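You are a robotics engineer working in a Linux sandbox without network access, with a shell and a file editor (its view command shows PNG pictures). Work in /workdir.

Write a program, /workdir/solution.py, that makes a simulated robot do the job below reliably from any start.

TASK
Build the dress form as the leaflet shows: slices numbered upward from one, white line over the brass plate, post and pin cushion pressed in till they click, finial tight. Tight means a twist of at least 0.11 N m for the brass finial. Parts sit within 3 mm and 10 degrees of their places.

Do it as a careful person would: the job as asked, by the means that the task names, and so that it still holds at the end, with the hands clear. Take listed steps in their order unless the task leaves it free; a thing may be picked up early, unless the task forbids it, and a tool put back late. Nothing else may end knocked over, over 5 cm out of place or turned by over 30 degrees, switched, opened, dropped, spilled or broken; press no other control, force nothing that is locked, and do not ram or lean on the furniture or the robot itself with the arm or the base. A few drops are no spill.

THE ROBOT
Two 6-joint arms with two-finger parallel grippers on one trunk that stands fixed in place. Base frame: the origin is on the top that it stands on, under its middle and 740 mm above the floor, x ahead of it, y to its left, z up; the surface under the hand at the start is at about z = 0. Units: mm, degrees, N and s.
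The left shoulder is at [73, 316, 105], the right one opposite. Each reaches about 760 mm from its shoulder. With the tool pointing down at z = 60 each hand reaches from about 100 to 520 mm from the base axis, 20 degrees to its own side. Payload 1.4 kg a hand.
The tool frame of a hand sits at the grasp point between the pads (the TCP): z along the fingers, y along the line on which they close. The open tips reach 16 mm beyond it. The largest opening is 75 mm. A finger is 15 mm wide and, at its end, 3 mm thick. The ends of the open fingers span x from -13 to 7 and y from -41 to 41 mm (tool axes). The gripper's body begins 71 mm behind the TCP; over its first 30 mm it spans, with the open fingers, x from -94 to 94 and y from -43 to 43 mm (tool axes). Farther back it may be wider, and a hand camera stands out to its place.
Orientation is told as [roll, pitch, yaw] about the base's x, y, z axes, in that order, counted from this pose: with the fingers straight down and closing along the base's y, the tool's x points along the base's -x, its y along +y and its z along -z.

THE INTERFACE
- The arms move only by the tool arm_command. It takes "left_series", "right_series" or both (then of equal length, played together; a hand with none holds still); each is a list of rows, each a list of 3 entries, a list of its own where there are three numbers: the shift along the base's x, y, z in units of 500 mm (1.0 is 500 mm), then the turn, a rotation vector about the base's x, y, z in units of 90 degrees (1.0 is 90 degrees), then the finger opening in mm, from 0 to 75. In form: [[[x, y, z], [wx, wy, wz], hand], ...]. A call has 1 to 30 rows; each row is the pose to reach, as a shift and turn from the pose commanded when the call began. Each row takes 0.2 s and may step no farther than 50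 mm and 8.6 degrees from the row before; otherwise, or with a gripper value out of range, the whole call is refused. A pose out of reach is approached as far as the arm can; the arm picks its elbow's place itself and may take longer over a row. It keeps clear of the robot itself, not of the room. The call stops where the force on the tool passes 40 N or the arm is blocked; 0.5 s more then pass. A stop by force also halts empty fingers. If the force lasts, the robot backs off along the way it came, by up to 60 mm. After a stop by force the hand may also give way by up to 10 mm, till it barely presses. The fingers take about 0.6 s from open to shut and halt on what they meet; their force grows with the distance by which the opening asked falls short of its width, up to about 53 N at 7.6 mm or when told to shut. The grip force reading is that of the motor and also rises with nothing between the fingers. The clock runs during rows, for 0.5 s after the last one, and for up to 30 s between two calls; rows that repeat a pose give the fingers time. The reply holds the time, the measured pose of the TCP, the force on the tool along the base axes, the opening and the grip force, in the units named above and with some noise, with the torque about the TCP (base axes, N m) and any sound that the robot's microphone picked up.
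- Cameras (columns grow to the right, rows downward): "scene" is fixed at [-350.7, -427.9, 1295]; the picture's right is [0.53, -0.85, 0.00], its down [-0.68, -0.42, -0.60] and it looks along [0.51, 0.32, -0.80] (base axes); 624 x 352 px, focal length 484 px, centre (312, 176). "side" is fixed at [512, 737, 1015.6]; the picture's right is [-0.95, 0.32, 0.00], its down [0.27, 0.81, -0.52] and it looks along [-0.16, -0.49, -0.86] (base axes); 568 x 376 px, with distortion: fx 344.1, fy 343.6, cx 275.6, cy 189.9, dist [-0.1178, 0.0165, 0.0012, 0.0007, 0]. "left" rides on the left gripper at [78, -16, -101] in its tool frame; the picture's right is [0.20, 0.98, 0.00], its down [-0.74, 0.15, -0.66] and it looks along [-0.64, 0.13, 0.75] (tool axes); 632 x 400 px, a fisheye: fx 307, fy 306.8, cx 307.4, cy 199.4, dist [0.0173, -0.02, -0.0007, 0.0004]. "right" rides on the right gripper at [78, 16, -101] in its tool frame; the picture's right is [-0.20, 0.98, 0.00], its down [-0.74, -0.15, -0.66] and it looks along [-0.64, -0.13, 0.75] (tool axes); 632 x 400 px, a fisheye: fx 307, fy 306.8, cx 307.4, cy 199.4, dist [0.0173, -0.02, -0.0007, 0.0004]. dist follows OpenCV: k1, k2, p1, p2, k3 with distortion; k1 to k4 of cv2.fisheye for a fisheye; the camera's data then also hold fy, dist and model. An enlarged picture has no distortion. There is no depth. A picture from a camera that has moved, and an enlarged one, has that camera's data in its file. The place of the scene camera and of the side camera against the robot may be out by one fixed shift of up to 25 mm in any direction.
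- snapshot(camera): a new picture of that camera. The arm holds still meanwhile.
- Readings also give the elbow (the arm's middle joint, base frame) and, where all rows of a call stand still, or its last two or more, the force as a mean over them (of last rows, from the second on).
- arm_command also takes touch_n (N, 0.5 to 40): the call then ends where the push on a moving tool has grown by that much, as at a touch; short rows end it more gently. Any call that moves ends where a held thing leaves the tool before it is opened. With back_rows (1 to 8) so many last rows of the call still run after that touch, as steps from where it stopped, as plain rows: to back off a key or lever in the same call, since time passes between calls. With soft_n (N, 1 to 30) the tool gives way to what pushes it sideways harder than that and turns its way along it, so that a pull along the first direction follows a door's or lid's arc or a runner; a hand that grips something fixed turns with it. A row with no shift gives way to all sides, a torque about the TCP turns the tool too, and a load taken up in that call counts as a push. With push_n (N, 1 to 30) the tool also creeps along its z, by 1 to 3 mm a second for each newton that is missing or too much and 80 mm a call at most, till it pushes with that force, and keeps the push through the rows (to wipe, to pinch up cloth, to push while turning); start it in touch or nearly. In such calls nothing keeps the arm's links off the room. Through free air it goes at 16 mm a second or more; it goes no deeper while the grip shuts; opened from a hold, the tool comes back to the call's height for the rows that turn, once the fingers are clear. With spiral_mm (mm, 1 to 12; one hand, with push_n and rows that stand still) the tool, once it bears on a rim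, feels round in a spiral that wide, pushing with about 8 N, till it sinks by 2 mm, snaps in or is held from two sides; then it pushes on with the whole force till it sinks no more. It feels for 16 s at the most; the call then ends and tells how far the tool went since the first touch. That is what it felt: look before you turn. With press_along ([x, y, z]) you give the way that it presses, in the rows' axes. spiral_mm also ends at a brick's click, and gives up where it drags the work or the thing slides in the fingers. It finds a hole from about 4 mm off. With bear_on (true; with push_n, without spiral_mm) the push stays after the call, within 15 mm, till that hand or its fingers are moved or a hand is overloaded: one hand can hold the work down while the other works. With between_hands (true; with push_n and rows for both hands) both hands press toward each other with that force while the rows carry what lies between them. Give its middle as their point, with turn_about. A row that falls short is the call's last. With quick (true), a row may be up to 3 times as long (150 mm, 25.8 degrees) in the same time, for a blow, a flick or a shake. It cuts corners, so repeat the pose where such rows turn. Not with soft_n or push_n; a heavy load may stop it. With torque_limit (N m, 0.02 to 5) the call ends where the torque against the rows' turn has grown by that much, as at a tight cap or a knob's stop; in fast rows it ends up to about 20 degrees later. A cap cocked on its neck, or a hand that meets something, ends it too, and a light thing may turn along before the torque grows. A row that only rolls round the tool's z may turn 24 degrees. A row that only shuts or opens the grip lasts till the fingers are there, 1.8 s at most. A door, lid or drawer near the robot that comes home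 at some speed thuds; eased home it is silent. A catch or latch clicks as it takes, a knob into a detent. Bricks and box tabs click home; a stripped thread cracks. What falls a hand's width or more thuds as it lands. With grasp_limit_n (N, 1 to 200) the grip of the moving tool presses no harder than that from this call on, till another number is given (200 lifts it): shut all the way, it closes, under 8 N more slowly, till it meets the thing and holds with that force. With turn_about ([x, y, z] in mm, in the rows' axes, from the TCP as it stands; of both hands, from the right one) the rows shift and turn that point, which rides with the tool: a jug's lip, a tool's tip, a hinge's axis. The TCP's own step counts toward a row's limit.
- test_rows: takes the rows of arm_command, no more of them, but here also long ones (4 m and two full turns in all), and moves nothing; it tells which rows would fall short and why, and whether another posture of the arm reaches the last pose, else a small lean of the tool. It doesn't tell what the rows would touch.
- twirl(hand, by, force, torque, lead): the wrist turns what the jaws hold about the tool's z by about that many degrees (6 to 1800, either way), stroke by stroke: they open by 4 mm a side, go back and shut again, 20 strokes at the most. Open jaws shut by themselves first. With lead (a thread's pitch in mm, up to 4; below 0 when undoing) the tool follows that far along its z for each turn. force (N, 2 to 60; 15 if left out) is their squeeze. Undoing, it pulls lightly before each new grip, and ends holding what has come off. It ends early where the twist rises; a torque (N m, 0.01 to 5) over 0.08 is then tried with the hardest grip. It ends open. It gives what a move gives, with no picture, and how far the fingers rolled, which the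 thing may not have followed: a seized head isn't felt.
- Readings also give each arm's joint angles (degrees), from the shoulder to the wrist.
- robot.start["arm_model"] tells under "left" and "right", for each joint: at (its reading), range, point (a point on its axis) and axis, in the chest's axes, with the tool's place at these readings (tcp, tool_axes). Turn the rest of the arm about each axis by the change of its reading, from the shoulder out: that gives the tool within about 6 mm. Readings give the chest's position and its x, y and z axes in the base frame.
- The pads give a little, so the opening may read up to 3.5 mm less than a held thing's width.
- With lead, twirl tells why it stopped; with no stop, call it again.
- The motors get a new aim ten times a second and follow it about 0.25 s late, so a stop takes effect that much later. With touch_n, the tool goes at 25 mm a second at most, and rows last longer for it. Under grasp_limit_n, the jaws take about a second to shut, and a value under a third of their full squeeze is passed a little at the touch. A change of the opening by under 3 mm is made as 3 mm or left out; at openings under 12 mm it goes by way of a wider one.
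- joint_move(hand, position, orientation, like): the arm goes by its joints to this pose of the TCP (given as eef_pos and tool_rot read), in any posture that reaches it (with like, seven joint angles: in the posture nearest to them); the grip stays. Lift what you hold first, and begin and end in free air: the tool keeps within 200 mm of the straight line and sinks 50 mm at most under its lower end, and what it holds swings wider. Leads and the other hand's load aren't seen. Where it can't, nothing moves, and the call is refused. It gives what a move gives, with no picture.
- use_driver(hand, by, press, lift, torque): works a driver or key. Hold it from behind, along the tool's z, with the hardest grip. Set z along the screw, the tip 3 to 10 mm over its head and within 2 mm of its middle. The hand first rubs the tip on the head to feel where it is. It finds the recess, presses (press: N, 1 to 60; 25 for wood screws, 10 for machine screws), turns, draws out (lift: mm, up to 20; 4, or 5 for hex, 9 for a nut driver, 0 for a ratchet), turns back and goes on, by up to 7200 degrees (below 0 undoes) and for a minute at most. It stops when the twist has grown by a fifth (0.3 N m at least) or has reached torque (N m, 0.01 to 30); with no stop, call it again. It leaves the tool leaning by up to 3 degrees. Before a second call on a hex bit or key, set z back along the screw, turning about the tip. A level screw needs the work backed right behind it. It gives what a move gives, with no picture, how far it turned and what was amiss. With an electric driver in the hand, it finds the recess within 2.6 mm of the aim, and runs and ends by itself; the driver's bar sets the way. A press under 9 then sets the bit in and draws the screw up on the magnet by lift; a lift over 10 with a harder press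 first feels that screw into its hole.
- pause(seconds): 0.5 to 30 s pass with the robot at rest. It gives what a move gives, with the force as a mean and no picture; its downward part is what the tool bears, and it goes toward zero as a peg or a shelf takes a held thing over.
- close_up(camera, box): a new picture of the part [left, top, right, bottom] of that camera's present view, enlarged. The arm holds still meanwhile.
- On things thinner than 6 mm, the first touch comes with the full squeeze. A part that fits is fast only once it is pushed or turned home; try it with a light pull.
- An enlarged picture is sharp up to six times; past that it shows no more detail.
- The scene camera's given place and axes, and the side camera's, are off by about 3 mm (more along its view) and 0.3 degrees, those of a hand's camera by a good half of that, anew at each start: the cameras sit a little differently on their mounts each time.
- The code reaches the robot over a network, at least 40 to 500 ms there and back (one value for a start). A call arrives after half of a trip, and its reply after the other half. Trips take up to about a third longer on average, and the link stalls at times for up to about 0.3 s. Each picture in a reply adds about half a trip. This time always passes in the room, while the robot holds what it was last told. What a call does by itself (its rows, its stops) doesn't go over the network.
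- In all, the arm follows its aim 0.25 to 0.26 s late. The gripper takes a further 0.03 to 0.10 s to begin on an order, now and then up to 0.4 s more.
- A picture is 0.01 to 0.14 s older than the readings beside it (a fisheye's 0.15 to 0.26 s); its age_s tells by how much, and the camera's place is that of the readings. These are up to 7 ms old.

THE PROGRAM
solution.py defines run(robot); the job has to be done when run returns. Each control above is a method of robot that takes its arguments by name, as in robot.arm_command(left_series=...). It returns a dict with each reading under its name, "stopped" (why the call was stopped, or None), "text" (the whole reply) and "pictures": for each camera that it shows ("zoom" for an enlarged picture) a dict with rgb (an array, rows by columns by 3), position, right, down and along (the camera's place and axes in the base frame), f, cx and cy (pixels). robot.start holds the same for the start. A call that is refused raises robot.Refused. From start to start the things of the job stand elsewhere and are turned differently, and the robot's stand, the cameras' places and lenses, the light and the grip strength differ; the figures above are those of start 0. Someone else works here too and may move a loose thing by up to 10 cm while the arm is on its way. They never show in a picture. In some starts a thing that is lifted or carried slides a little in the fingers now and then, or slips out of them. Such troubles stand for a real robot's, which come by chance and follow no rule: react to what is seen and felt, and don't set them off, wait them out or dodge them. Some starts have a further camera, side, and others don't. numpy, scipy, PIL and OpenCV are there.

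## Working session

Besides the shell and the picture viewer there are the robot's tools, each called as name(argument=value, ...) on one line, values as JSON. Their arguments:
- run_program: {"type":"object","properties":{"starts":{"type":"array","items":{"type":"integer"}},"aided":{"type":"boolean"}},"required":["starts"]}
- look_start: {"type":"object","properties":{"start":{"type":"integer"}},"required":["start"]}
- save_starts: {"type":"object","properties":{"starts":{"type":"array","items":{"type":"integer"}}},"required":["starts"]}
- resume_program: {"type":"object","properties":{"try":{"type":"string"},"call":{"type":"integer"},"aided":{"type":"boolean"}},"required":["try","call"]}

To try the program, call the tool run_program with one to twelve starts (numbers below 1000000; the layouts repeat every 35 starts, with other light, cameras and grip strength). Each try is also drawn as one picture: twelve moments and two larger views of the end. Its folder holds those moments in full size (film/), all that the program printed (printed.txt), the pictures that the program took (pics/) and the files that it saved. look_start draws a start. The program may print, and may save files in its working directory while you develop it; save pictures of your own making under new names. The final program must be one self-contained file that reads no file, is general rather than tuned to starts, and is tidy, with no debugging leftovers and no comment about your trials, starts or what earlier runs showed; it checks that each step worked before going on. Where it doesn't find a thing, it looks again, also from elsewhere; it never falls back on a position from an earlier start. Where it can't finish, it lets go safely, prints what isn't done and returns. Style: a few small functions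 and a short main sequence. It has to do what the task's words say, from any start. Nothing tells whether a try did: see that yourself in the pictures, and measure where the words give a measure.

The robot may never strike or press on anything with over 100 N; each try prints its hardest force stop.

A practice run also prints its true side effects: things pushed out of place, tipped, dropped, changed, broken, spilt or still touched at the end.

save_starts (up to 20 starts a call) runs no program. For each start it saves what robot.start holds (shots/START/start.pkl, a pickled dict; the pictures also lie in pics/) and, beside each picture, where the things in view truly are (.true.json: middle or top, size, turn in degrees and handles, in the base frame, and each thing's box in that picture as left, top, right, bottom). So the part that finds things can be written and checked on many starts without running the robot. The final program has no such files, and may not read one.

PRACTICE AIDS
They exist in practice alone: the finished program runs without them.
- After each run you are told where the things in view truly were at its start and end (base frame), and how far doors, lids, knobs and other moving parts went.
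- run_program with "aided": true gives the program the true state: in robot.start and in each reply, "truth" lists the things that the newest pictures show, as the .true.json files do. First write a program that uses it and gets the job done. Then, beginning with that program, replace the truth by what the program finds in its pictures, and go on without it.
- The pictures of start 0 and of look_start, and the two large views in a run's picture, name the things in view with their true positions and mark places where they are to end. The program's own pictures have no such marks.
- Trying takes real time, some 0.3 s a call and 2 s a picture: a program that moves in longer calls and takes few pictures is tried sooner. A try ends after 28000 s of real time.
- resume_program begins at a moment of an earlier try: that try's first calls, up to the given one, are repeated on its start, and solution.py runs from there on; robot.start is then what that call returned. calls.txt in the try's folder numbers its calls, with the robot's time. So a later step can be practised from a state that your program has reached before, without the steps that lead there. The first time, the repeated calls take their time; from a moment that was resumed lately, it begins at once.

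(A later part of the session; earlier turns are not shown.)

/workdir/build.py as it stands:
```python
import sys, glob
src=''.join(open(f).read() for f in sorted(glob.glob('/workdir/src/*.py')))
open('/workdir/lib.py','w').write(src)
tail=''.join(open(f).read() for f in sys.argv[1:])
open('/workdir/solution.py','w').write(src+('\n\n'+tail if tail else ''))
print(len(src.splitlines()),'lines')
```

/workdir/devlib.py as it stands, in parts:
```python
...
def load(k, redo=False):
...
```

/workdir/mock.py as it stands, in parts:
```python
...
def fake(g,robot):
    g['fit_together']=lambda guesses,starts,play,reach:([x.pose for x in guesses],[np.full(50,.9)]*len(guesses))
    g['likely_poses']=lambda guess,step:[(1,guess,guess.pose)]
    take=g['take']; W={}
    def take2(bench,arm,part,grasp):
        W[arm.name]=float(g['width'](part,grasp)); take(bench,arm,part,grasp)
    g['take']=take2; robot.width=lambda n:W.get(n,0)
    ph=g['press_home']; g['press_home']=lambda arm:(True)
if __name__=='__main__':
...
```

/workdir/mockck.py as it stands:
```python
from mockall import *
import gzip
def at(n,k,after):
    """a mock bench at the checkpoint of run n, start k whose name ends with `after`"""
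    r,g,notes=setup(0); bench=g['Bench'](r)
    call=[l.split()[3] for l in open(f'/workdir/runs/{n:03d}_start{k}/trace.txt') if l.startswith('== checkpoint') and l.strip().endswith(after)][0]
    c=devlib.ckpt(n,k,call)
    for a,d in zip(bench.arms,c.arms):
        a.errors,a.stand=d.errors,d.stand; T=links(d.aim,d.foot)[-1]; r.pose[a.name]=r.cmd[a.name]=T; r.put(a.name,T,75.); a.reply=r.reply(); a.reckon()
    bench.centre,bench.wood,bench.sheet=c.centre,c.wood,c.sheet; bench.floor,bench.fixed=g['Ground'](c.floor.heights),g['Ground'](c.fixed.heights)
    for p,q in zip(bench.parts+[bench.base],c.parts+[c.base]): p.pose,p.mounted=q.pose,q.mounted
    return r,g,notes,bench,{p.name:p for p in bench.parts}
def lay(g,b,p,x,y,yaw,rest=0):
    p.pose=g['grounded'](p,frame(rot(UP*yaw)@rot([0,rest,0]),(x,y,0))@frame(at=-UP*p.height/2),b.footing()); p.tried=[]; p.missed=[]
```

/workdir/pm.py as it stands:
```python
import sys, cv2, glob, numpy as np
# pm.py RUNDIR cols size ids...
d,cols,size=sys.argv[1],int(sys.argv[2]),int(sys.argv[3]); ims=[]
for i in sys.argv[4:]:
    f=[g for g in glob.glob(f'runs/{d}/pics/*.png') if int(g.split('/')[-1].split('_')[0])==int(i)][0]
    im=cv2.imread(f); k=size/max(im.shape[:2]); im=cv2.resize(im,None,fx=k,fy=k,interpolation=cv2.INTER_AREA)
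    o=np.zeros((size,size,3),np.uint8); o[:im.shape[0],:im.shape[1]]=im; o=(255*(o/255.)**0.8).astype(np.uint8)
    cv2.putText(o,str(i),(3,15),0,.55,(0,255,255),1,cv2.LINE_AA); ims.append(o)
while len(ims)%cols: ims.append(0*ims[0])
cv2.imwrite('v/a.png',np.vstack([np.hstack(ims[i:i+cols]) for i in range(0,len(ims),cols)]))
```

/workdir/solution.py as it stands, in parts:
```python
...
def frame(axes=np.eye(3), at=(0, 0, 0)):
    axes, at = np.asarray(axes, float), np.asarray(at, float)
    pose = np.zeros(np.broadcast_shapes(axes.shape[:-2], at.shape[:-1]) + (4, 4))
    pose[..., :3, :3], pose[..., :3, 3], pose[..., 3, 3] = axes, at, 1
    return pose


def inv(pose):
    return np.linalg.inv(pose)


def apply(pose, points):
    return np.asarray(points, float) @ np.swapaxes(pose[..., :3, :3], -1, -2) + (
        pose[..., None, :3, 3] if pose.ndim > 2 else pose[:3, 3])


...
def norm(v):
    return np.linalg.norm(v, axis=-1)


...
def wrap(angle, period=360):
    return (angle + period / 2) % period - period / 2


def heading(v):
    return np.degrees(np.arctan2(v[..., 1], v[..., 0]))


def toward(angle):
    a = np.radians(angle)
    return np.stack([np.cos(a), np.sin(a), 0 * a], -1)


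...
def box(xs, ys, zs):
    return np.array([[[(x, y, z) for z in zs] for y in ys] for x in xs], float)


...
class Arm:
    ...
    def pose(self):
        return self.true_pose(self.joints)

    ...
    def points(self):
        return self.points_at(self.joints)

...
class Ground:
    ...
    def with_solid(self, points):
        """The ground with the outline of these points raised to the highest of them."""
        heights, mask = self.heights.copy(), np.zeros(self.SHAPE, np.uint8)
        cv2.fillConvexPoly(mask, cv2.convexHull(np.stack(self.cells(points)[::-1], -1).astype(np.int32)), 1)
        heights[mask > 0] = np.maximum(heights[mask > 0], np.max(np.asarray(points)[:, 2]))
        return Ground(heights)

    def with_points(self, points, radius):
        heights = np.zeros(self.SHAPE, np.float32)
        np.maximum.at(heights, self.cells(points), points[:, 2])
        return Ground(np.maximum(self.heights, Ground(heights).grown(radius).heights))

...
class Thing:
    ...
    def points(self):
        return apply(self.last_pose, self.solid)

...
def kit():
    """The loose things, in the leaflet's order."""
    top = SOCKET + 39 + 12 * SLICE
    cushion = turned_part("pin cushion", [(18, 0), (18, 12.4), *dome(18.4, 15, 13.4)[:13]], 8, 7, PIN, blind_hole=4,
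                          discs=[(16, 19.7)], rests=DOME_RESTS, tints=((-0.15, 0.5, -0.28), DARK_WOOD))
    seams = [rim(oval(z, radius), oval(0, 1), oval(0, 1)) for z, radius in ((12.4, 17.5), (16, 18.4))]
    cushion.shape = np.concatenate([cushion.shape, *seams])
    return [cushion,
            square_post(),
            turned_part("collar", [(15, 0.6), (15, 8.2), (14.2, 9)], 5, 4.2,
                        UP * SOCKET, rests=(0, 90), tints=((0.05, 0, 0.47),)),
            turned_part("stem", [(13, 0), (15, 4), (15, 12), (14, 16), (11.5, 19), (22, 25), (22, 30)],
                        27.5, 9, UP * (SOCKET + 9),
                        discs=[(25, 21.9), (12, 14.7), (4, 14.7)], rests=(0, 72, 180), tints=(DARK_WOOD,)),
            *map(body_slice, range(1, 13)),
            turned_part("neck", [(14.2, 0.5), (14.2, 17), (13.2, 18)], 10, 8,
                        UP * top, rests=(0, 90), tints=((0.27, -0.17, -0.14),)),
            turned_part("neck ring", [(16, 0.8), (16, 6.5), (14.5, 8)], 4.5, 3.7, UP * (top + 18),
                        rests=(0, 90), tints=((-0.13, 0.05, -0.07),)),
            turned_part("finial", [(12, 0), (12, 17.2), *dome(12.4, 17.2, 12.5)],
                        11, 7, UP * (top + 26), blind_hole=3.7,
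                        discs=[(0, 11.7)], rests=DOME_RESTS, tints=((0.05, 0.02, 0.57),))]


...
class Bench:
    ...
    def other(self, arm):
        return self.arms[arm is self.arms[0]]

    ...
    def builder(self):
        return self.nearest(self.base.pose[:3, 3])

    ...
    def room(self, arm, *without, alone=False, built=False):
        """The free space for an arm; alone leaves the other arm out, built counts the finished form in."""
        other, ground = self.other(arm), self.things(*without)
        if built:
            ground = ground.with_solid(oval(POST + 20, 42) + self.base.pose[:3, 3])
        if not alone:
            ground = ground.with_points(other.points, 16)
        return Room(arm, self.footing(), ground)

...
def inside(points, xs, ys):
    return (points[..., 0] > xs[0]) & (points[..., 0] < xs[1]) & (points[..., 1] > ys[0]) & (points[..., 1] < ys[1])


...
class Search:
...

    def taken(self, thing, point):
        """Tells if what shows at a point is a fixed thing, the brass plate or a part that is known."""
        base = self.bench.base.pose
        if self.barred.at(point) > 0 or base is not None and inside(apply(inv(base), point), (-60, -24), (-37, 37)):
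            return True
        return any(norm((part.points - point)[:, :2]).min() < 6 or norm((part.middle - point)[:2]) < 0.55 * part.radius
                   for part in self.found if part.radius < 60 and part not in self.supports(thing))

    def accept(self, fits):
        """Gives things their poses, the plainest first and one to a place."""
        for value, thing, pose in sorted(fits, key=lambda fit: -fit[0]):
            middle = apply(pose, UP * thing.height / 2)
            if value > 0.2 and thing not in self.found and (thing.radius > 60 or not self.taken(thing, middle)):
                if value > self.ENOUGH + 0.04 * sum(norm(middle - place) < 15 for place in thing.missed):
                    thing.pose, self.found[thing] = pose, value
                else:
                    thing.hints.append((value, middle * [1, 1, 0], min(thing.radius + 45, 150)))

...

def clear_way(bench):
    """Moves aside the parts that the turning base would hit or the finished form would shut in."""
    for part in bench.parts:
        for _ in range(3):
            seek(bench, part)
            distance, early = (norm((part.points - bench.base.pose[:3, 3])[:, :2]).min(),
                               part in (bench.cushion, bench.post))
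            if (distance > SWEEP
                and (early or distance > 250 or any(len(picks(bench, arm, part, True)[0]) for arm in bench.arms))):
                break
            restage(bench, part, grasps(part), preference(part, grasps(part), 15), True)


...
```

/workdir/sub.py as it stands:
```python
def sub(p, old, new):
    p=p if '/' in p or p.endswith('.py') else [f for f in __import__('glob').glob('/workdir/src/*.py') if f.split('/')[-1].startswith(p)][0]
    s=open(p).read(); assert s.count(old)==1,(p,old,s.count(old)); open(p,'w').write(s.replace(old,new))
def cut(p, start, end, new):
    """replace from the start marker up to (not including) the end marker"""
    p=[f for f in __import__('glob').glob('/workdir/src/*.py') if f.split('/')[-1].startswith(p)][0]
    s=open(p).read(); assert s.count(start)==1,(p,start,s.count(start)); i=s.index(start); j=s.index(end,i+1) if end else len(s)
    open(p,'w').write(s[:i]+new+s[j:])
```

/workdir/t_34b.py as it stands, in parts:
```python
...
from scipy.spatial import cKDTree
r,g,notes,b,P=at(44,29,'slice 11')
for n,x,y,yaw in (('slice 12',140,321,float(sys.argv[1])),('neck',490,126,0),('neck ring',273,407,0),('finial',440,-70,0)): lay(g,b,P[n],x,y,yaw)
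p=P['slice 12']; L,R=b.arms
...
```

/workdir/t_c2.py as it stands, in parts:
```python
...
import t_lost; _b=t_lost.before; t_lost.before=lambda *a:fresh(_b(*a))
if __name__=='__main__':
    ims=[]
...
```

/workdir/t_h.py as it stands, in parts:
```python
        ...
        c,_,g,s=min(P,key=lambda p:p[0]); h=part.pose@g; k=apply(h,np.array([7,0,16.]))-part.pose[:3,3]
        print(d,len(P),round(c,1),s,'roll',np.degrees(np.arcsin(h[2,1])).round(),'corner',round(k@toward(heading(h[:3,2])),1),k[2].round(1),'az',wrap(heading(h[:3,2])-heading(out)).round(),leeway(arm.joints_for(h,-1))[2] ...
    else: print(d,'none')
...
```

```bash
cd /workdir && export OMP_NUM_THREADS=1 OPENBLAS_NUM_THREADS=1 && cat > e1.py <<'E'
from sub import *
sub('g_bench','''        """The free space for an arm; alone leaves the other arm out, built counts the finished form in."""''','''        """The free space for an arm; alone takes the other arm as folded away, built counts the finished form in."""''')
sub('g_bench','''        if not alone:
            ground = ground.with_points(other.points, 16)
''','''        if alone:
            ground = ground.with_solid(other.foot + box((-52, 52), (-119, 119), (0, 400)).reshape(-1, 3))
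        else:
            ground = ground.with_points(other.points, 16)
''')
E
python3 e1.py; python3 build.py; cp best_048.py solution.py; cat > t_34.py <<'E'
from mockck import *
def go(after,step,yaw):
    r,g,notes,b,P=at(44,29,after)
    for n,x,y,yaw in (('slice 12',140,321,yaw),('neck',490,126,0),('neck ring',273,407,0),('finial',440,-70,0)): lay(g,b,P[n],x,y,yaw)
    for p in b.parts:
        if p.name!='slice 12' and not p.mounted and norm(p.middle-P['slice 12'].middle)<110: print('moved',p.name); lay(g,b,p,200,-200,0)
    t=time.time()
    try: g['persist'](b,g[step],*[P['slice 12']]*(step=='mount'),attempts=2)
    except Exception as e: print(repr(e))
    print(after,round(time.time()-t),[(tag,getattr(w,'name',w),m and m.get('part'),m and m.get('tilt')) for tag,w,m in notes],flush=True)
for yaw in (3,183):
    go('locate_all ()','clear_way',yaw); go('slice 11','mount',yaw)
E
grep "== checkpoint" runs/044_start29/trace.txt | head -3; python3 t_34.py
```

```text
2675 lines
== checkpoint call 72 t=216.9 cpu=112 before after survey ()
== checkpoint call 225 t=894.6 cpu=422 before after locate_all ()
== checkpoint call 226 t=899.3 cpu=425 before after clear_way ()
moved slice 2
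locate_all () 9 [('restage', 'right', 'slice 12 hooks', np.float64(53.99999999999999))]
slice 11 14 [('restage', 'right', 'slice 12 hooks', np.float64(53.99999999999999)), ('restage', 'right', 'slice 12', [np.float64(40.0), np.float64(39.99999999999997)]), ('fetch', 'left', 'slice 12', np.float64(39.99999999999999))]
moved slice 2
locate_all () 9 [('restage', 'right', 'slice 12 hooks', np.float64(53.99999999999999))]
slice 11 10 [('restage', 'right', 'slice 12 hooks', np.float64(53.99999999999999)), ('fetch', 'left', 'slice 12', np.float64(45.00000000000001))]
```

```bash
cd /workdir && cat > calls.py <<'E'
import sys,glob,json
d=sys.argv[1]; t0,t1=map(float,sys.argv[2:4])
pics=sorted((int(f.split('/')[-1].split('_')[0]),f) for f in glob.glob(f'runs/{d}/pics/*.json')); pics=[p for p in pics if p[0]]
k=0; n=0
for l in open(f'runs/{d}/calls.txt'):
    c,t,_,what=l.split()[:4]
    if what in('snapshot','close_up'):
        if t0<=float(t)<=t1:
            j=json.load(open(pics[k][1])); p,a=j['position'],j['along']; s=(20-p[2])/a[2] if a[2]<-.1 else 0
            print(f"+{n} c{c} t{float(t):.0f} #{pics[k][0]} ({p[0]:.0f},{p[1]:.0f},{p[2]:.0f})>({p[0]+s*a[0]:.0f},{p[1]+s*a[1]:.0f})",end=' | ')
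        k+=1; n=0
    else: n+=1
print()
E
python3 calls.py 048_start31 1330 2250
```

```text
+1 c720 t1336 #777 (262,485,236)>(521,369) | +1 c722 t1342 #779 (137,289,214)>(664,613) | +1 c724 t1349 #781 (359,573,222)>(424,409) | +1 c726 t1381 #784 (118,232,260)>(506,470) | +1 c728 t1386 #786 (178,494,172)>(524,223) | +2 c731 t1397 #789 (351,127,191)>(301,317) | +2 c734 t1411 #792 (300,538,189)>(368,343) | +2 c737 t1446 #795 (402,350,273)>(329,485) | +2 c740 t1455 #799 (259,602,261)>(374,505) | +1 c742 t1462 #801 (149,224,186)>(374,438) | +1 c744 t1467 #803 (411,128,216)>(367,281) | +2 c747 t1506 #806 (376,411,278)>(242,475) | +2 c750 t1517 #809 (282,564,247)>(368,452) | +1 c752 t1523 #811 (146,302,260)>(485,631) | +1 c754 t1528 #813 (59,498,216)>(637,478) | +2 c757 t1562 #817 (325,547,122)>(660,16) | +1 c759 t1564 #819 (326,546,123)>(665,12) | +1 c761 t1570 #821 (150,51,296)>(150,51) | +1 c763 t1581 #823 (196,331,280)>(1029,449) | +1 c765 t1586 #825 (187,297,346)>(2608,1142) | +2 c768 t1597 #828 (238,432,234)>(527,427) | +1 c770 t1604 #830 (403,349,275)>(327,485) | +2 c773 t1613 #833 (324,566,220)>(421,417) | +2 c776 t1627 #836 (204,195,217)>(511,641) | +1 c778 t1652 #839 (102,380,258)>(573,359) | +1 c780 t1656 #841 (144,190,261)>(456,491) | +1 c782 t1662 #843 (213,522,172)>(495,185) | +2 c785 t1676 #846 (353,118,279)>(294,320) | +2 c788 t1715 #849 (377,411,277)>(241,473) | +2 c791 t1726 #852 (284,565,249)>(369,452) | +1 c793 t1732 #854 (119,345,257)>(521,603) | +1 c795 t1736 #856 (160,516,208)>(506,435) | +1 c797 t1768 #859 (296,441,259)>(763,513) | +1 c799 t1774 #861 (443,280,207)>(573,604) | +1 c801 t1780 #863 (278,622,170)>(1131,184) | +2 c804 t1788 #866 (560,413,220)>(469,483) | +2 c807 t1828 #869 (351,289,268)>(321,129) | +2 c810 t1837 #872 (214,150,235)>(404,332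) | +1 c812 t1842 #874 (119,330,258)>(571,212) | +2 c815 t1852 #877 (343,137,261)>(288,328) | +1 c817 t1881 #880 (300,235,257)>(759,301) | +1 c819 t1887 #882 (424,421,185)>(568,257) | +1 c821 t1894 #884 (409,98,207)>(591,366) | +1 c823 t1897 #886 (229,97,113)>(229,97) | +1 c825 t1929 #888 (312,498,236)>(299,789) | +1 c827 t1934 #890 (142,642,212)>(506,713) | +2 c830 t1942 #893 (382,632,283)>(232,636) | +1 c832 t1947 #895 (427,352,168)>(81,1081) | +1 c834 t1982 #898 (98,406,211)>(156,524) | +1 c836 t1987 #900 (32,510,189)>(223,430) | +2 c839 t1995 #903 (222,376,188)>(40,476) | +1 c841 t2002 #905 (-79,399,188)>(114,491) | +1 c843 t2014 #907 (261,586,219)>(887,826) | +1 c845 t2018 #909 (396,405,217)>(636,987) | +1 c847 t2023 #911 (200,714,116)>(200,714) | +1 c849 t2029 #913 (511,428,177)>(498,893) | +1 c851 t2061 #915 (301,390,257)>(703,646) | +1 c853 t2067 #917 (542,456,221)>(451,527) | +2 c856 t2076 #920 (262,667,165)>(434,594) | +1 c858 t2082 #922 (484,214,217)>(476,381) | +2 c861 t2121 #926 (245,292,244)>(140,193) | +1 c863 t2124 #928 (242,365,218)>(159,211) | +1 c865 t2128 #930 (247,293,245)>(143,187) | +0 c866 t2128 #931 (247,293,245)>(143,187) | +1 c868 t2162 #933 (222,512,196)>(369,348) | +1 c870 t2168 #935 (151,52,294)>(151,52) | +1 c872 t2182 #937 (199,332,277)>(1048,451) | +1 c874 t2187 #939 (185,300,347)>(2612,1145) | +2 c877 t2197 #942 (174,192,235)>(369,384) | +1 c879 t2206 #944 (278,341,266)>(339,191) | +2 c882 t2215 #947 (114,413,173)>(531,204) | +2 c885 t2226 #950 (310,114,227)>(262,272) | 
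```

```bash
cd /workdir && python3 calls.py 048_start31 2250 2750 | sed 's/([-0-9,]*)>//g'; python3 pm.py 048_start31 4 310 777 781 792 809 817 819 833 933; sed -n 95,206p src/e_fit.py
```

```text
+3 c889 t2255 #955 (657,26) | +1 c891 t2257 #957 (658,22) | +1 c893 t2264 #959 (151,52) | +1 c895 t2274 #961 (1023,453) | +1 c897 t2279 #963 (2609,1144) | +2 c900 t2291 #966 (324,486) | +1 c902 t2299 #968 (514,374) | +1 c904 t2305 #970 (601,656) | +1 c906 t2314 #972 (422,408) | +1 c908 t2348 #974 (566,410) | +1 c910 t2355 #976 (303,312) | +2 c913 t2365 #980 (496,188) | +1 c915 t2372 #982 (475,502) | +1 c917 t2403 #984 (325,483) | +2 c920 t2412 #987 (355,501) | +1 c922 t2419 #989 (591,641) | +1 c924 t2425 #991 (367,282) | +2 c927 t2465 #994 (240,475) | +2 c930 t2476 #997 (369,459) | +1 c932 t2482 #999 (480,630) | +1 c934 t2486 #1001 (549,375) | +1 c936 t2513 #1004 (753,559) | +1 c938 t2518 #1006 (571,600) | +1 c940 t2524 #1008 (783,353) | +2 c943 t2532 #1011 (468,479) | +2 c946 t2573 #1014 (324,130) | +2 c949 t2581 #1017 (400,330) | +1 c951 t2589 #1019 (569,211) | +1 c953 t2597 #1021 (303,231) | +2 c956 t2635 #1024 (314,416) | +1 c958 t2641 #1026 (363,518) | +1 c960 t2646 #1029 (236,489) | +1 c962 t2652 #1031 (183,466) | +1 c964 t2687 #1033 (728,337) | +1 c966 t2693 #1035 (686,153) | +1 c968 t2699 #1037 (597,375) | +1 c970 t2705 #1039 (363,529) | +1 c972 t2727 #1041 (390,788) | +1 c974 t2733 #1043 (231,638) | +2 c977 t2741 #1046 (652,819) | +1 c979 t2747 #1048 (303,628) | 
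    rows = np.arange(len(at))
    best = 1 + (np.sqrt(strength) * np.exp(-(offsets[1:-1] / (12 * step)) ** 2))[:, 1:-1].argmax(1)
    before, peak, after = (strength[rows, best + i] for i in (-1, 0, 1))
    between_steps = np.clip((after - before) / np.maximum(2 * (2 * peak - before - after), 1e-6), -1, 1)
    clarity = peak ** 2 / (peak ** 2 + 0.08 ** 2) * (peak >= np.maximum(before, after))
    return points, across, offsets[best + 1] + between_steps * step, clarity


@dataclass
class Guess:
    """A rough pose of a model. spread tells how far it may be out: shifts along and turns about the pivot's axes."""
    model: object
    pose: np.ndarray
    pictures: list
    spread: tuple
    pivot: np.ndarray = None

    def __post_init__(self):
        self.pivot = frame(at=self.pose[:3, 3]) if self.pivot is None else self.pivot

    def centre(self, pose):
        return (pose @ inv(self.pose) @ self.pivot)[:3, 3]

    def gone(self, pose):
        return np.concatenate([self.centre(pose) - self.pivot[:3, 3], rotvec(pose @ inv(self.pose))])

    @property
    def firmness(self):
        axes = block_diag(self.pivot[:3, :3], self.pivot[:3, :3])
        return axes * np.array(self.spread, float) ** -2.0 @ axes.T


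def fit_together(guesses, starts, play, reach):
    """Moves models onto their edges in the same views, each of which may be out by its play (mm).

    Returns the poses and, for each model, how well each of its edge points is met.
    """
    poses, shifts, views = list(starts), np.zeros((len(play), 3)), 6 * len(guesses)
    firmness = block_diag(*(guess.firmness for guess in guesses), np.diag(np.repeat(play, 3) ** -2.0))
    grain = min(norm(guesses[0].pivot[:3, 3] - picture.eye) / picture.focal[0] for picture in guesses[0].pictures)
    for span in np.geomspace(reach, min(reach, 1.0), 4).repeat(2):
        rows, centres = [], [guess.centre(pose) for guess, pose in zip(guesses, poses)]
        for k, (guess, pose) in enumerate(zip(guesses, poses)):
            for i, picture in enumerate(guess.pictures):
                points, across, offsets, clarity = edge_offsets(guess.model, shifted(pose, shifts[i]), picture, span)
                slopes = np.zeros((len(points), len(firmness)))
                slopes[:, 6 * k:6 * k + 6] = np.hstack([across, np.radians(np.cross(points - centres[k], across))])
                slopes[:, views + 3 * i:views + 3 * i + 3] = across
                rows.append((slopes, offsets, clarity, np.full(len(points), k)))
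        slopes, offsets, clarity, owner = map(np.concatenate, zip(*rows))
        gone = np.concatenate([guess.gone(pose) for guess, pose in zip(guesses, poses)] + [shifts.ravel()])
        step, width = np.zeros(len(firmness)), max(span / 4, grain / 2)
        for scale in (2 * width, width, width, width):
            weight = clarity / (1 + ((offsets - slopes @ step) / scale) ** 2) ** 2 / (9 * width ** 2)
            step = np.linalg.solve(slopes.T * weight @ slopes + firmness, slopes.T @ (weight * offsets) - firmness @ gone)
        poses = [shifted(turned(pose, by[3:], centre), by[:3]) for pose, centre, by in zip(poses, centres, step[:views].reshape(-1, 6))]
        shifts += step[views:].reshape(-1, 3)
    met = clarity * np.exp(-((offsets - slopes @ step) / max(0.6, 1.2 * grain)) ** 2)
    return poses, [met[owner == k] for k in range(len(guesses))]


def share(met):
    return float(met.sum() / max(20, len(met)))


def likely_poses(guess, step):
    """The shifted poses within a guess's spread that lay most of its edges on edges of the pictures, with their merits."""
    counts = (2.2 * np.array(guess.spread[:3]) / step).astype(int)
    grid = (np.moveaxis(np.indices(2 * counts + 1), 0, -1) - counts) * step
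    moves, total, seen = grid.reshape(-1, 3) @ guess.pivot[:3, :3].T, 0.0, 0
    for picture in guess.pictures:
        points, _, ahead, _ = seen_edges(guess.model, guess.pose, picture)
        every = len(points) // 150 + 1
        if len(points) > 8:
            points, ahead, seen = points[::every], ahead[::every], seen + len(points)
            at = picture.project(points)
            angle, slopes = np.radians(2 * heading(picture.project(points + ahead) - at)), picture.project(points + np.eye(3)[:, None]) - at
            lines = picture.colours(at + np.tensordot(moves, slopes, 1), picture.lines(step * np.median(norm(slopes).max(0))))
            total = total + every * (lines[..., 0] @ np.cos(angle) + lines[..., 1] @ np.sin(angle))
    merit = np.reshape(total - 0.01 * max(seen, 1) * norm(grid / guess.spread[:3]).ravel() ** 2, grid.shape[:3])
    peaks = np.flatnonzero(merit == ndimage.maximum_filter(merit, 5))
    return [(merit.flat[i], guess, shifted(guess.pose, moves[i])) for i in peaks[np.argsort(-merit.flat[peaks])[:2]]]


@dataclass
class Fit:
    """A model's pose, the share of its edges that are met there, and the weight of that evidence."""
    pose: np.ndarray
    score: float
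    weight: float


def locate(*guesses, tries=2, step=1.0):
    """The best fit of a model near any of some guesses."""
    starts, fits = sorted((start for guess in guesses for start in likely_poses(guess, step)), key=lambda start: -start[0]), []
    for _, guess, start in starts[:tries]:
        play = [picture.play if len(guess.pictures) > 1 else 0.01 for picture in guess.pictures]
        (pose,), (met,) = fit_together([guess], [start], play, 2.5 * step)
        doubt = 0.005 * guess.gone(pose) @ guess.firmness @ guess.gone(pose)
        fits.append(Fit(pose, share(met), np.sum(met - 0.35 - doubt)))
    return max(fits, key=lambda fit: fit.weight)


def locate_widely(guess, turns, spread, plain=0.75):
    """Like locate; where the model is not plainly there, it is also sought farther off and turned about the pivot's axes."""
    fit, axes = locate(guess), guess.pivot[:3, :3]
    if fit.score > plain:
        return fit
    wide = [Guess(guess.model, turned(guess.pose, axes @ turn, guess.pivot[:3, 3]), guess.pictures, spread, guess.pivot) for turn in turns]
    other = locate(*wide, tries=8, step=2.0).pose
    other = locate(Guess(guess.model, other, guess.pictures, guess.spread, frame(axes, guess.centre(other))))
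    return other if other.weight > 1.2 * fit.weight and other.score > fit.score + 0.04 else fit
```

View /workdir/v/a.png

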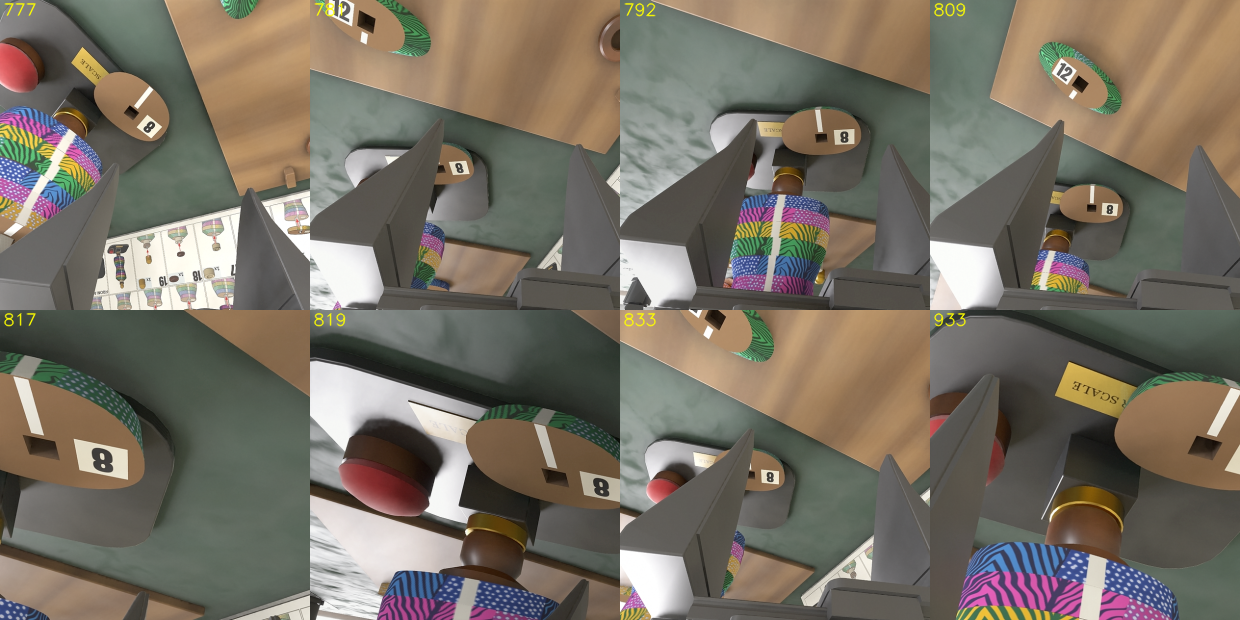

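```bash
cd /workdir && export OMP_NUM_THREADS=1 OPENBLAS_NUM_THREADS=1 && cat > e1.py <<'E'
from sub import *
sub('h_ufind','''        """Tells if what shows at a point is a fixed thing, the brass plate or a part that is known."""
        base = self.bench.base.pose
        if self.barred.at(point) > 0 or base is not None and inside(apply(inv(base), point), (-60, -24), (-37, 37)):
            return True
''','''        """Tells if what shows at a point is a fixed thing, the bare brass plate or a part that is known."""
        if self.barred.at(point) > 0 or self.on_brass(point) and not thing.tried:
            return True
''')
sub('h_ufind','''    def taken(self, thing, point):''','''    def on_brass(self, point):
        base = self.bench.base.pose
        return base is not None and inside(apply(inv(base), point), (-60, -24), (-37, 37))

    def taken(self, thing, point):''')
sub('h_ufind','''                if value > self.ENOUGH + 0.04 * sum(norm(middle - place) < 15 for place in thing.missed):
''','''                if value > self.ENOUGH + 0.08 * self.on_brass(middle) + 0.04 * sum(norm(middle - place) < 15 for place in thing.missed):
''')
E
python3 e1.py; python3 build.py; cp best_048.py solution.py; cat > t_mc.py <<'E'
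from mockck import *
def go(k,name,rel,yaw,rest,attempts=3):
    names=[p.name for p in kit()]; r,g,notes,b,P=at(44,k,names[names.index(name)-1]); p=P[name]
    x,y,_=apply(b.base.pose,np.array([*rel,0.])); lay(g,b,p,x,y,yaw+heading(b.base.pose[:3,0]),rest)
    if any(norm((q.points[:,None]-p.points)[...,:2]).min()<5 or norm((q.middle-p.middle)[:2])<25 for q in b.parts if q is not p and (not q.mounted or q is b.cushion)): return
    if (np.abs(apply(inv(b.base.pose),p.points)[:,:2]).max(1)<17).any(): return
    p.tried=[frame()]; t=time.time(); ok='ok  '; az=int(wrap(heading(p.middle-b.base.pose[:3,3])-heading(b.base.pose[:3,3]-b.builder.foot)))
    try: g['persist'](b,g['fetch'],p,attempts=attempts)
    except Exception as e: ok='FAIL'
    print(ok,(k,name,np.round(rel).astype(int).tolist(),round(yaw),rest),'r',round(norm(np.array(rel,float))),'az',az,f'{time.time()-t:.0f}s',' '.join((w.name[0]+':'+(m['part'][len(name):].strip() or tag[0]) if tag!='print' else '!'+w[14:26]) for tag,w,m in notes if tag!='FAILED'),flush=True)
if __name__=='__main__':
    seed=int(sys.argv[1]); rng=np.random.default_rng(seed); t0=time.time()
    if seed==0: go(27,'slice 8',(-44,30),187,0)
    while time.time()-t0<float(sys.argv[2]):
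        name=rng.choice([p.name for p in kit()][2:]); k=int(rng.choice([21,23,24,27,29]))
        go(k,str(name),(rng.uniform(35,110)*toward(rng.uniform(0,360)))[:2],rng.uniform(0,360),int(rng.choice([0,0,180] if name[:2] in('sl','co') or name=='neck ring' else [0,90,90])))
E
(python3 t_mc.py 0 200 > /tmp/mc0.txt 2>&1 &); python3 t_mc.py 1 200 > /tmp/mc1.txt 2>&1; sleep 8; sort /tmp/mc[01].txt
```

```text
2678 lines
FAIL (21, 'finial', [-30, -31], 334, 90) r 43 az -55 15s !no way to gr !no way to gr !no way to gr
FAIL (21, 'slice 12', [34, 88], 289, 180) r 94 az 146 42s l:r l:end_nips l:end_nips l:end_nips !the slice 12 l:end_nips !a pose is ou !a pose is ou
FAIL (24, 'neck', [38, -37], 21, 90) r 53 az -122 14s !no way to gr !no way to gr !no way to gr
FAIL (24, 'slice 10', [73, -64], 238, 180) r 97 az -119 105s l:r l:end_nips l:end_nips l:end_nips !the slice 10 l:end_nips l:end_nips l:end_nips l:end_nips !the slice 10 l:end_nips l:end_nips l:end_nips l:end_nips !the slice 10
ok   (21, 'slice 12', [46, 51], 145, 0) r 69 az 126 1s l:f
ok   (21, 'slice 6', [-72, 19], 22, 0) r 75 az -116 6s l:r l:f
ok   (21, 'stem', [-89, -22], 119, 90) r 92 az -87 10s r:r l:f
ok   (23, 'neck ring', [46, -9], 186, 0) r 47 az -91 11s r:hooks r:f
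ok   (23, 'neck', [55, 2], 232, 90) r 56 az -77 8s r:r r:f
ok   (23, 'slice 9', [-103, 26], 273, 180) r 106 az 84 14s l:r r:r r:r r:f
ok   (23, 'stem', [66, 12], 45, 0) r 67 az -70 2s r:f
ok   (24, 'slice 10', [-60, 54], 359, 0) r 81 az 60 5s l:r l:f
ok   (24, 'slice 7', [66, 84], 342, 0) r 106 az -26 6s l:r l:f
ok   (24, 'stem', [-71, -61], 330, 90) r 93 az 142 3s l:f
ok   (27, 'neck', [53, 14], 6, 0) r 55 az -59 8s r:r l:f
ok   (27, 'slice 2', [21, 62], 33, 0) r 65 az -2 13s l:hooks l:r l:f
ok   (27, 'slice 3', [-19, 96], 77, 180) r 98 az 27 23s l:r l:end_nips l:end_nips l:r !the slice 3  l:f
ok   (27, 'slice 8', [-44, 30], 187, 0) r 53 az 71 5s l:r l:f
ok   (27, 'slice 9', [-5, 79], 302, 180) r 79 az 19 14s l:r l:end_nips l:r l:f
ok   (29, 'slice 4', [-56, -36], 9, 0) r 67 az -69 6s r:r l:f
ok   (29, 'slice 4', [-82, 52], 198, 0) r 97 az -134 1s l:f
ok   (29, 'slice 5', [-88, -14], 112, 0) r 89 az -92 6s r:r l:f
ok   (29, 'slice 8', [96, 2], 309, 0) r 96 az 79 5s l:r l:f
ok   (29, 'slice 9', [63, 87], 174, 180) r 107 az 132 18s l:r l:end_nips l:end_nips l:f
```

```bash
cd /workdir && export OMP_NUM_THREADS=1 OPENBLAS_NUM_THREADS=1 && (timeout 420 python3 mockall.py 0 2 7 12 17 > /tmp/m0.txt 2>&1 &); timeout 420 python3 mockall.py 9 13 16 18 4 > /tmp/m1.txt 2>&1; sleep 5; cut -c1-330 /tmp/m[01].txt; python3 final.py; diff best_048.py solution.py | grep -c '^[<>]'
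```

```text
0 calls 583 t121 restaged: ['s12'] costly: [] ['Giving up, as it went wrong 7 times. Not mounted: pin cushion, post, c', 'Trying again: the pin cushion does not go into its place']
2 calls 583 t121 restaged: ['s12'] costly: [] ['Giving up, as it went wrong 7 times. Not mounted: pin cushion, post, c', 'Trying again: the pin cushion does not go into its place']
7 calls 550 t109 restaged: ['s2', 'pin cushion'] costly: [] ['Giving up, as it went wrong 7 times. Not mounted: pin cushion, post, c', 'Trying again: the pin cushion does not go into its place']
9 calls 541 t103 restaged: ['pin cushion'] costly: [] ['Giving up, as it went wrong 7 times. Not mounted: pin cushion, post, c', 'Trying again: the pin cushion does not go into its place']
13 calls 526 t97 restaged: ['s2'] costly: [] ['Giving up, as it went wrong 7 times. Not mounted: pin cushion, post, c', 'Trying again: the pin cushion does not go into its place']
16 calls 574 t120 restaged: ['s3', 'pin cushion nips', 'pin cushion'] costly: [] ['Giving up, as it went wrong 7 times. Not mounted: pin cushion, post, c', 'Trying again: the pin cushion does not go into its place']
2723 lines
unused in onto_pin {'bench'}
unused in into_socket {'bench'}
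unused in onto_tip {'bench'}
32
```

```bash
cd /workdir && export OMP_NUM_THREADS=1 OPENBLAS_NUM_THREADS=1 && sed -i "s/g\['press_home'\]=lambda arm:(True)/g['press_home']=lambda arm:(ph(arm),setattr(arm,'sounds','snap'),True)[2]/" mock.py && (timeout 200 python3 mockall.py 9 12 17 > /tmp/m0.txt 2>&1 &); timeout 200 python3 mockall.py 7 18 4 > /tmp/m1.txt 2>&1; cut -c1-330 /tmp/m[01].txt; diff best_048.py solution.py | grep '^>' | cut -c1-160; cp solution.py best_050.py
```

```text
9 calls 663 t144 restaged: ['pin cushion', 'post', 'collar', 's1', 's2', 's3', 's4', 's5', 's9', 's10', 's12'] costly: [('slice 11', np.float64(7.4))] ['The dress form is built.']
7 calls 676 t137 restaged: ['s2', 'pin cushion', 'post', 's1', 's4', 's5', 's6', 's7', 's9', 's10', 'neck ring hooks'] costly: [('slice 5', np.float64(8.3)), ('slice 11', np.float64(7.4)), ('slice 12', np.float64(10.2))] ['The dress form is built.']
>         """The free space for an arm; alone takes the other arm as folded away, built counts the finished form in."""
>         if alone:
>             ground = ground.with_solid(other.foot + box((-52, 52), (-119, 119), (0, 400)).reshape(-1, 3))
>         else:
>     def on_brass(self, point):
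>         return base is not None and inside(apply(inv(base), point), (-60, -24), (-37, 37))
> 
>     def taken(self, thing, point):
>         """Tells if what shows at a point is a fixed thing, the bare brass plate or a part that is known."""
>         if self.barred.at(point) > 0 or self.on_brass(point) and not thing.tried:
>                 if (value > self.ENOUGH + 0.08 * self.on_brass(middle)
>                     + 0.04 * sum(norm(middle - place) < 15 for place in thing.missed)):
>     """Presses down ever harder till it clicks."""
>     for force in range(6, 52, 4):
>         if arm.clicked or arm.press(origin, force) or arm.value("wrist_force")[2] > 33:
>     """Presses the cushion on. Its catch may take only as the push comes off, so the hand rises in small steps."""
>     press_home(arm)
>     for _ in range(15):
>         if not arm.clicked and depth_of(arm, entry) > 6:
>             arm.line(shifted(arm.goal, 2 * UP))
>     return arm.clicked
```

```bash
cd /workdir && cat > e1.py <<'E'
from sub import *
sub('h_ufind','''                if value > self.ENOUGH + 0.08 * self.on_brass(middle) + 0.04 * sum(norm(middle - place) < 15 for place in thing.missed):
''','''                doubts = 2 * self.on_brass(middle) + sum(norm(middle - place) < 15 for place in thing.missed)
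                if value > self.ENOUGH + 0.04 * doubts:
''')
E
python3 e1.py; python3 build.py; python3 final.py; grep -n "^def inside" -A4 solution.py; cp solution.py best_050.py
```

```text
2679 lines
2723 lines
unused in onto_pin {'bench'}
unused in into_socket {'bench'}
unused in onto_tip {'bench'}
1325:def inside(points, xs, ys):
1326-    return (points[..., 0] > xs[0]) & (points[..., 0] < xs[1]) & (points[..., 1] > ys[0]) & (points[..., 1] < ys[1])
1327-
1328-
1329-def pattern_places(images, places, pattern, turns, count, allowed=True):
```

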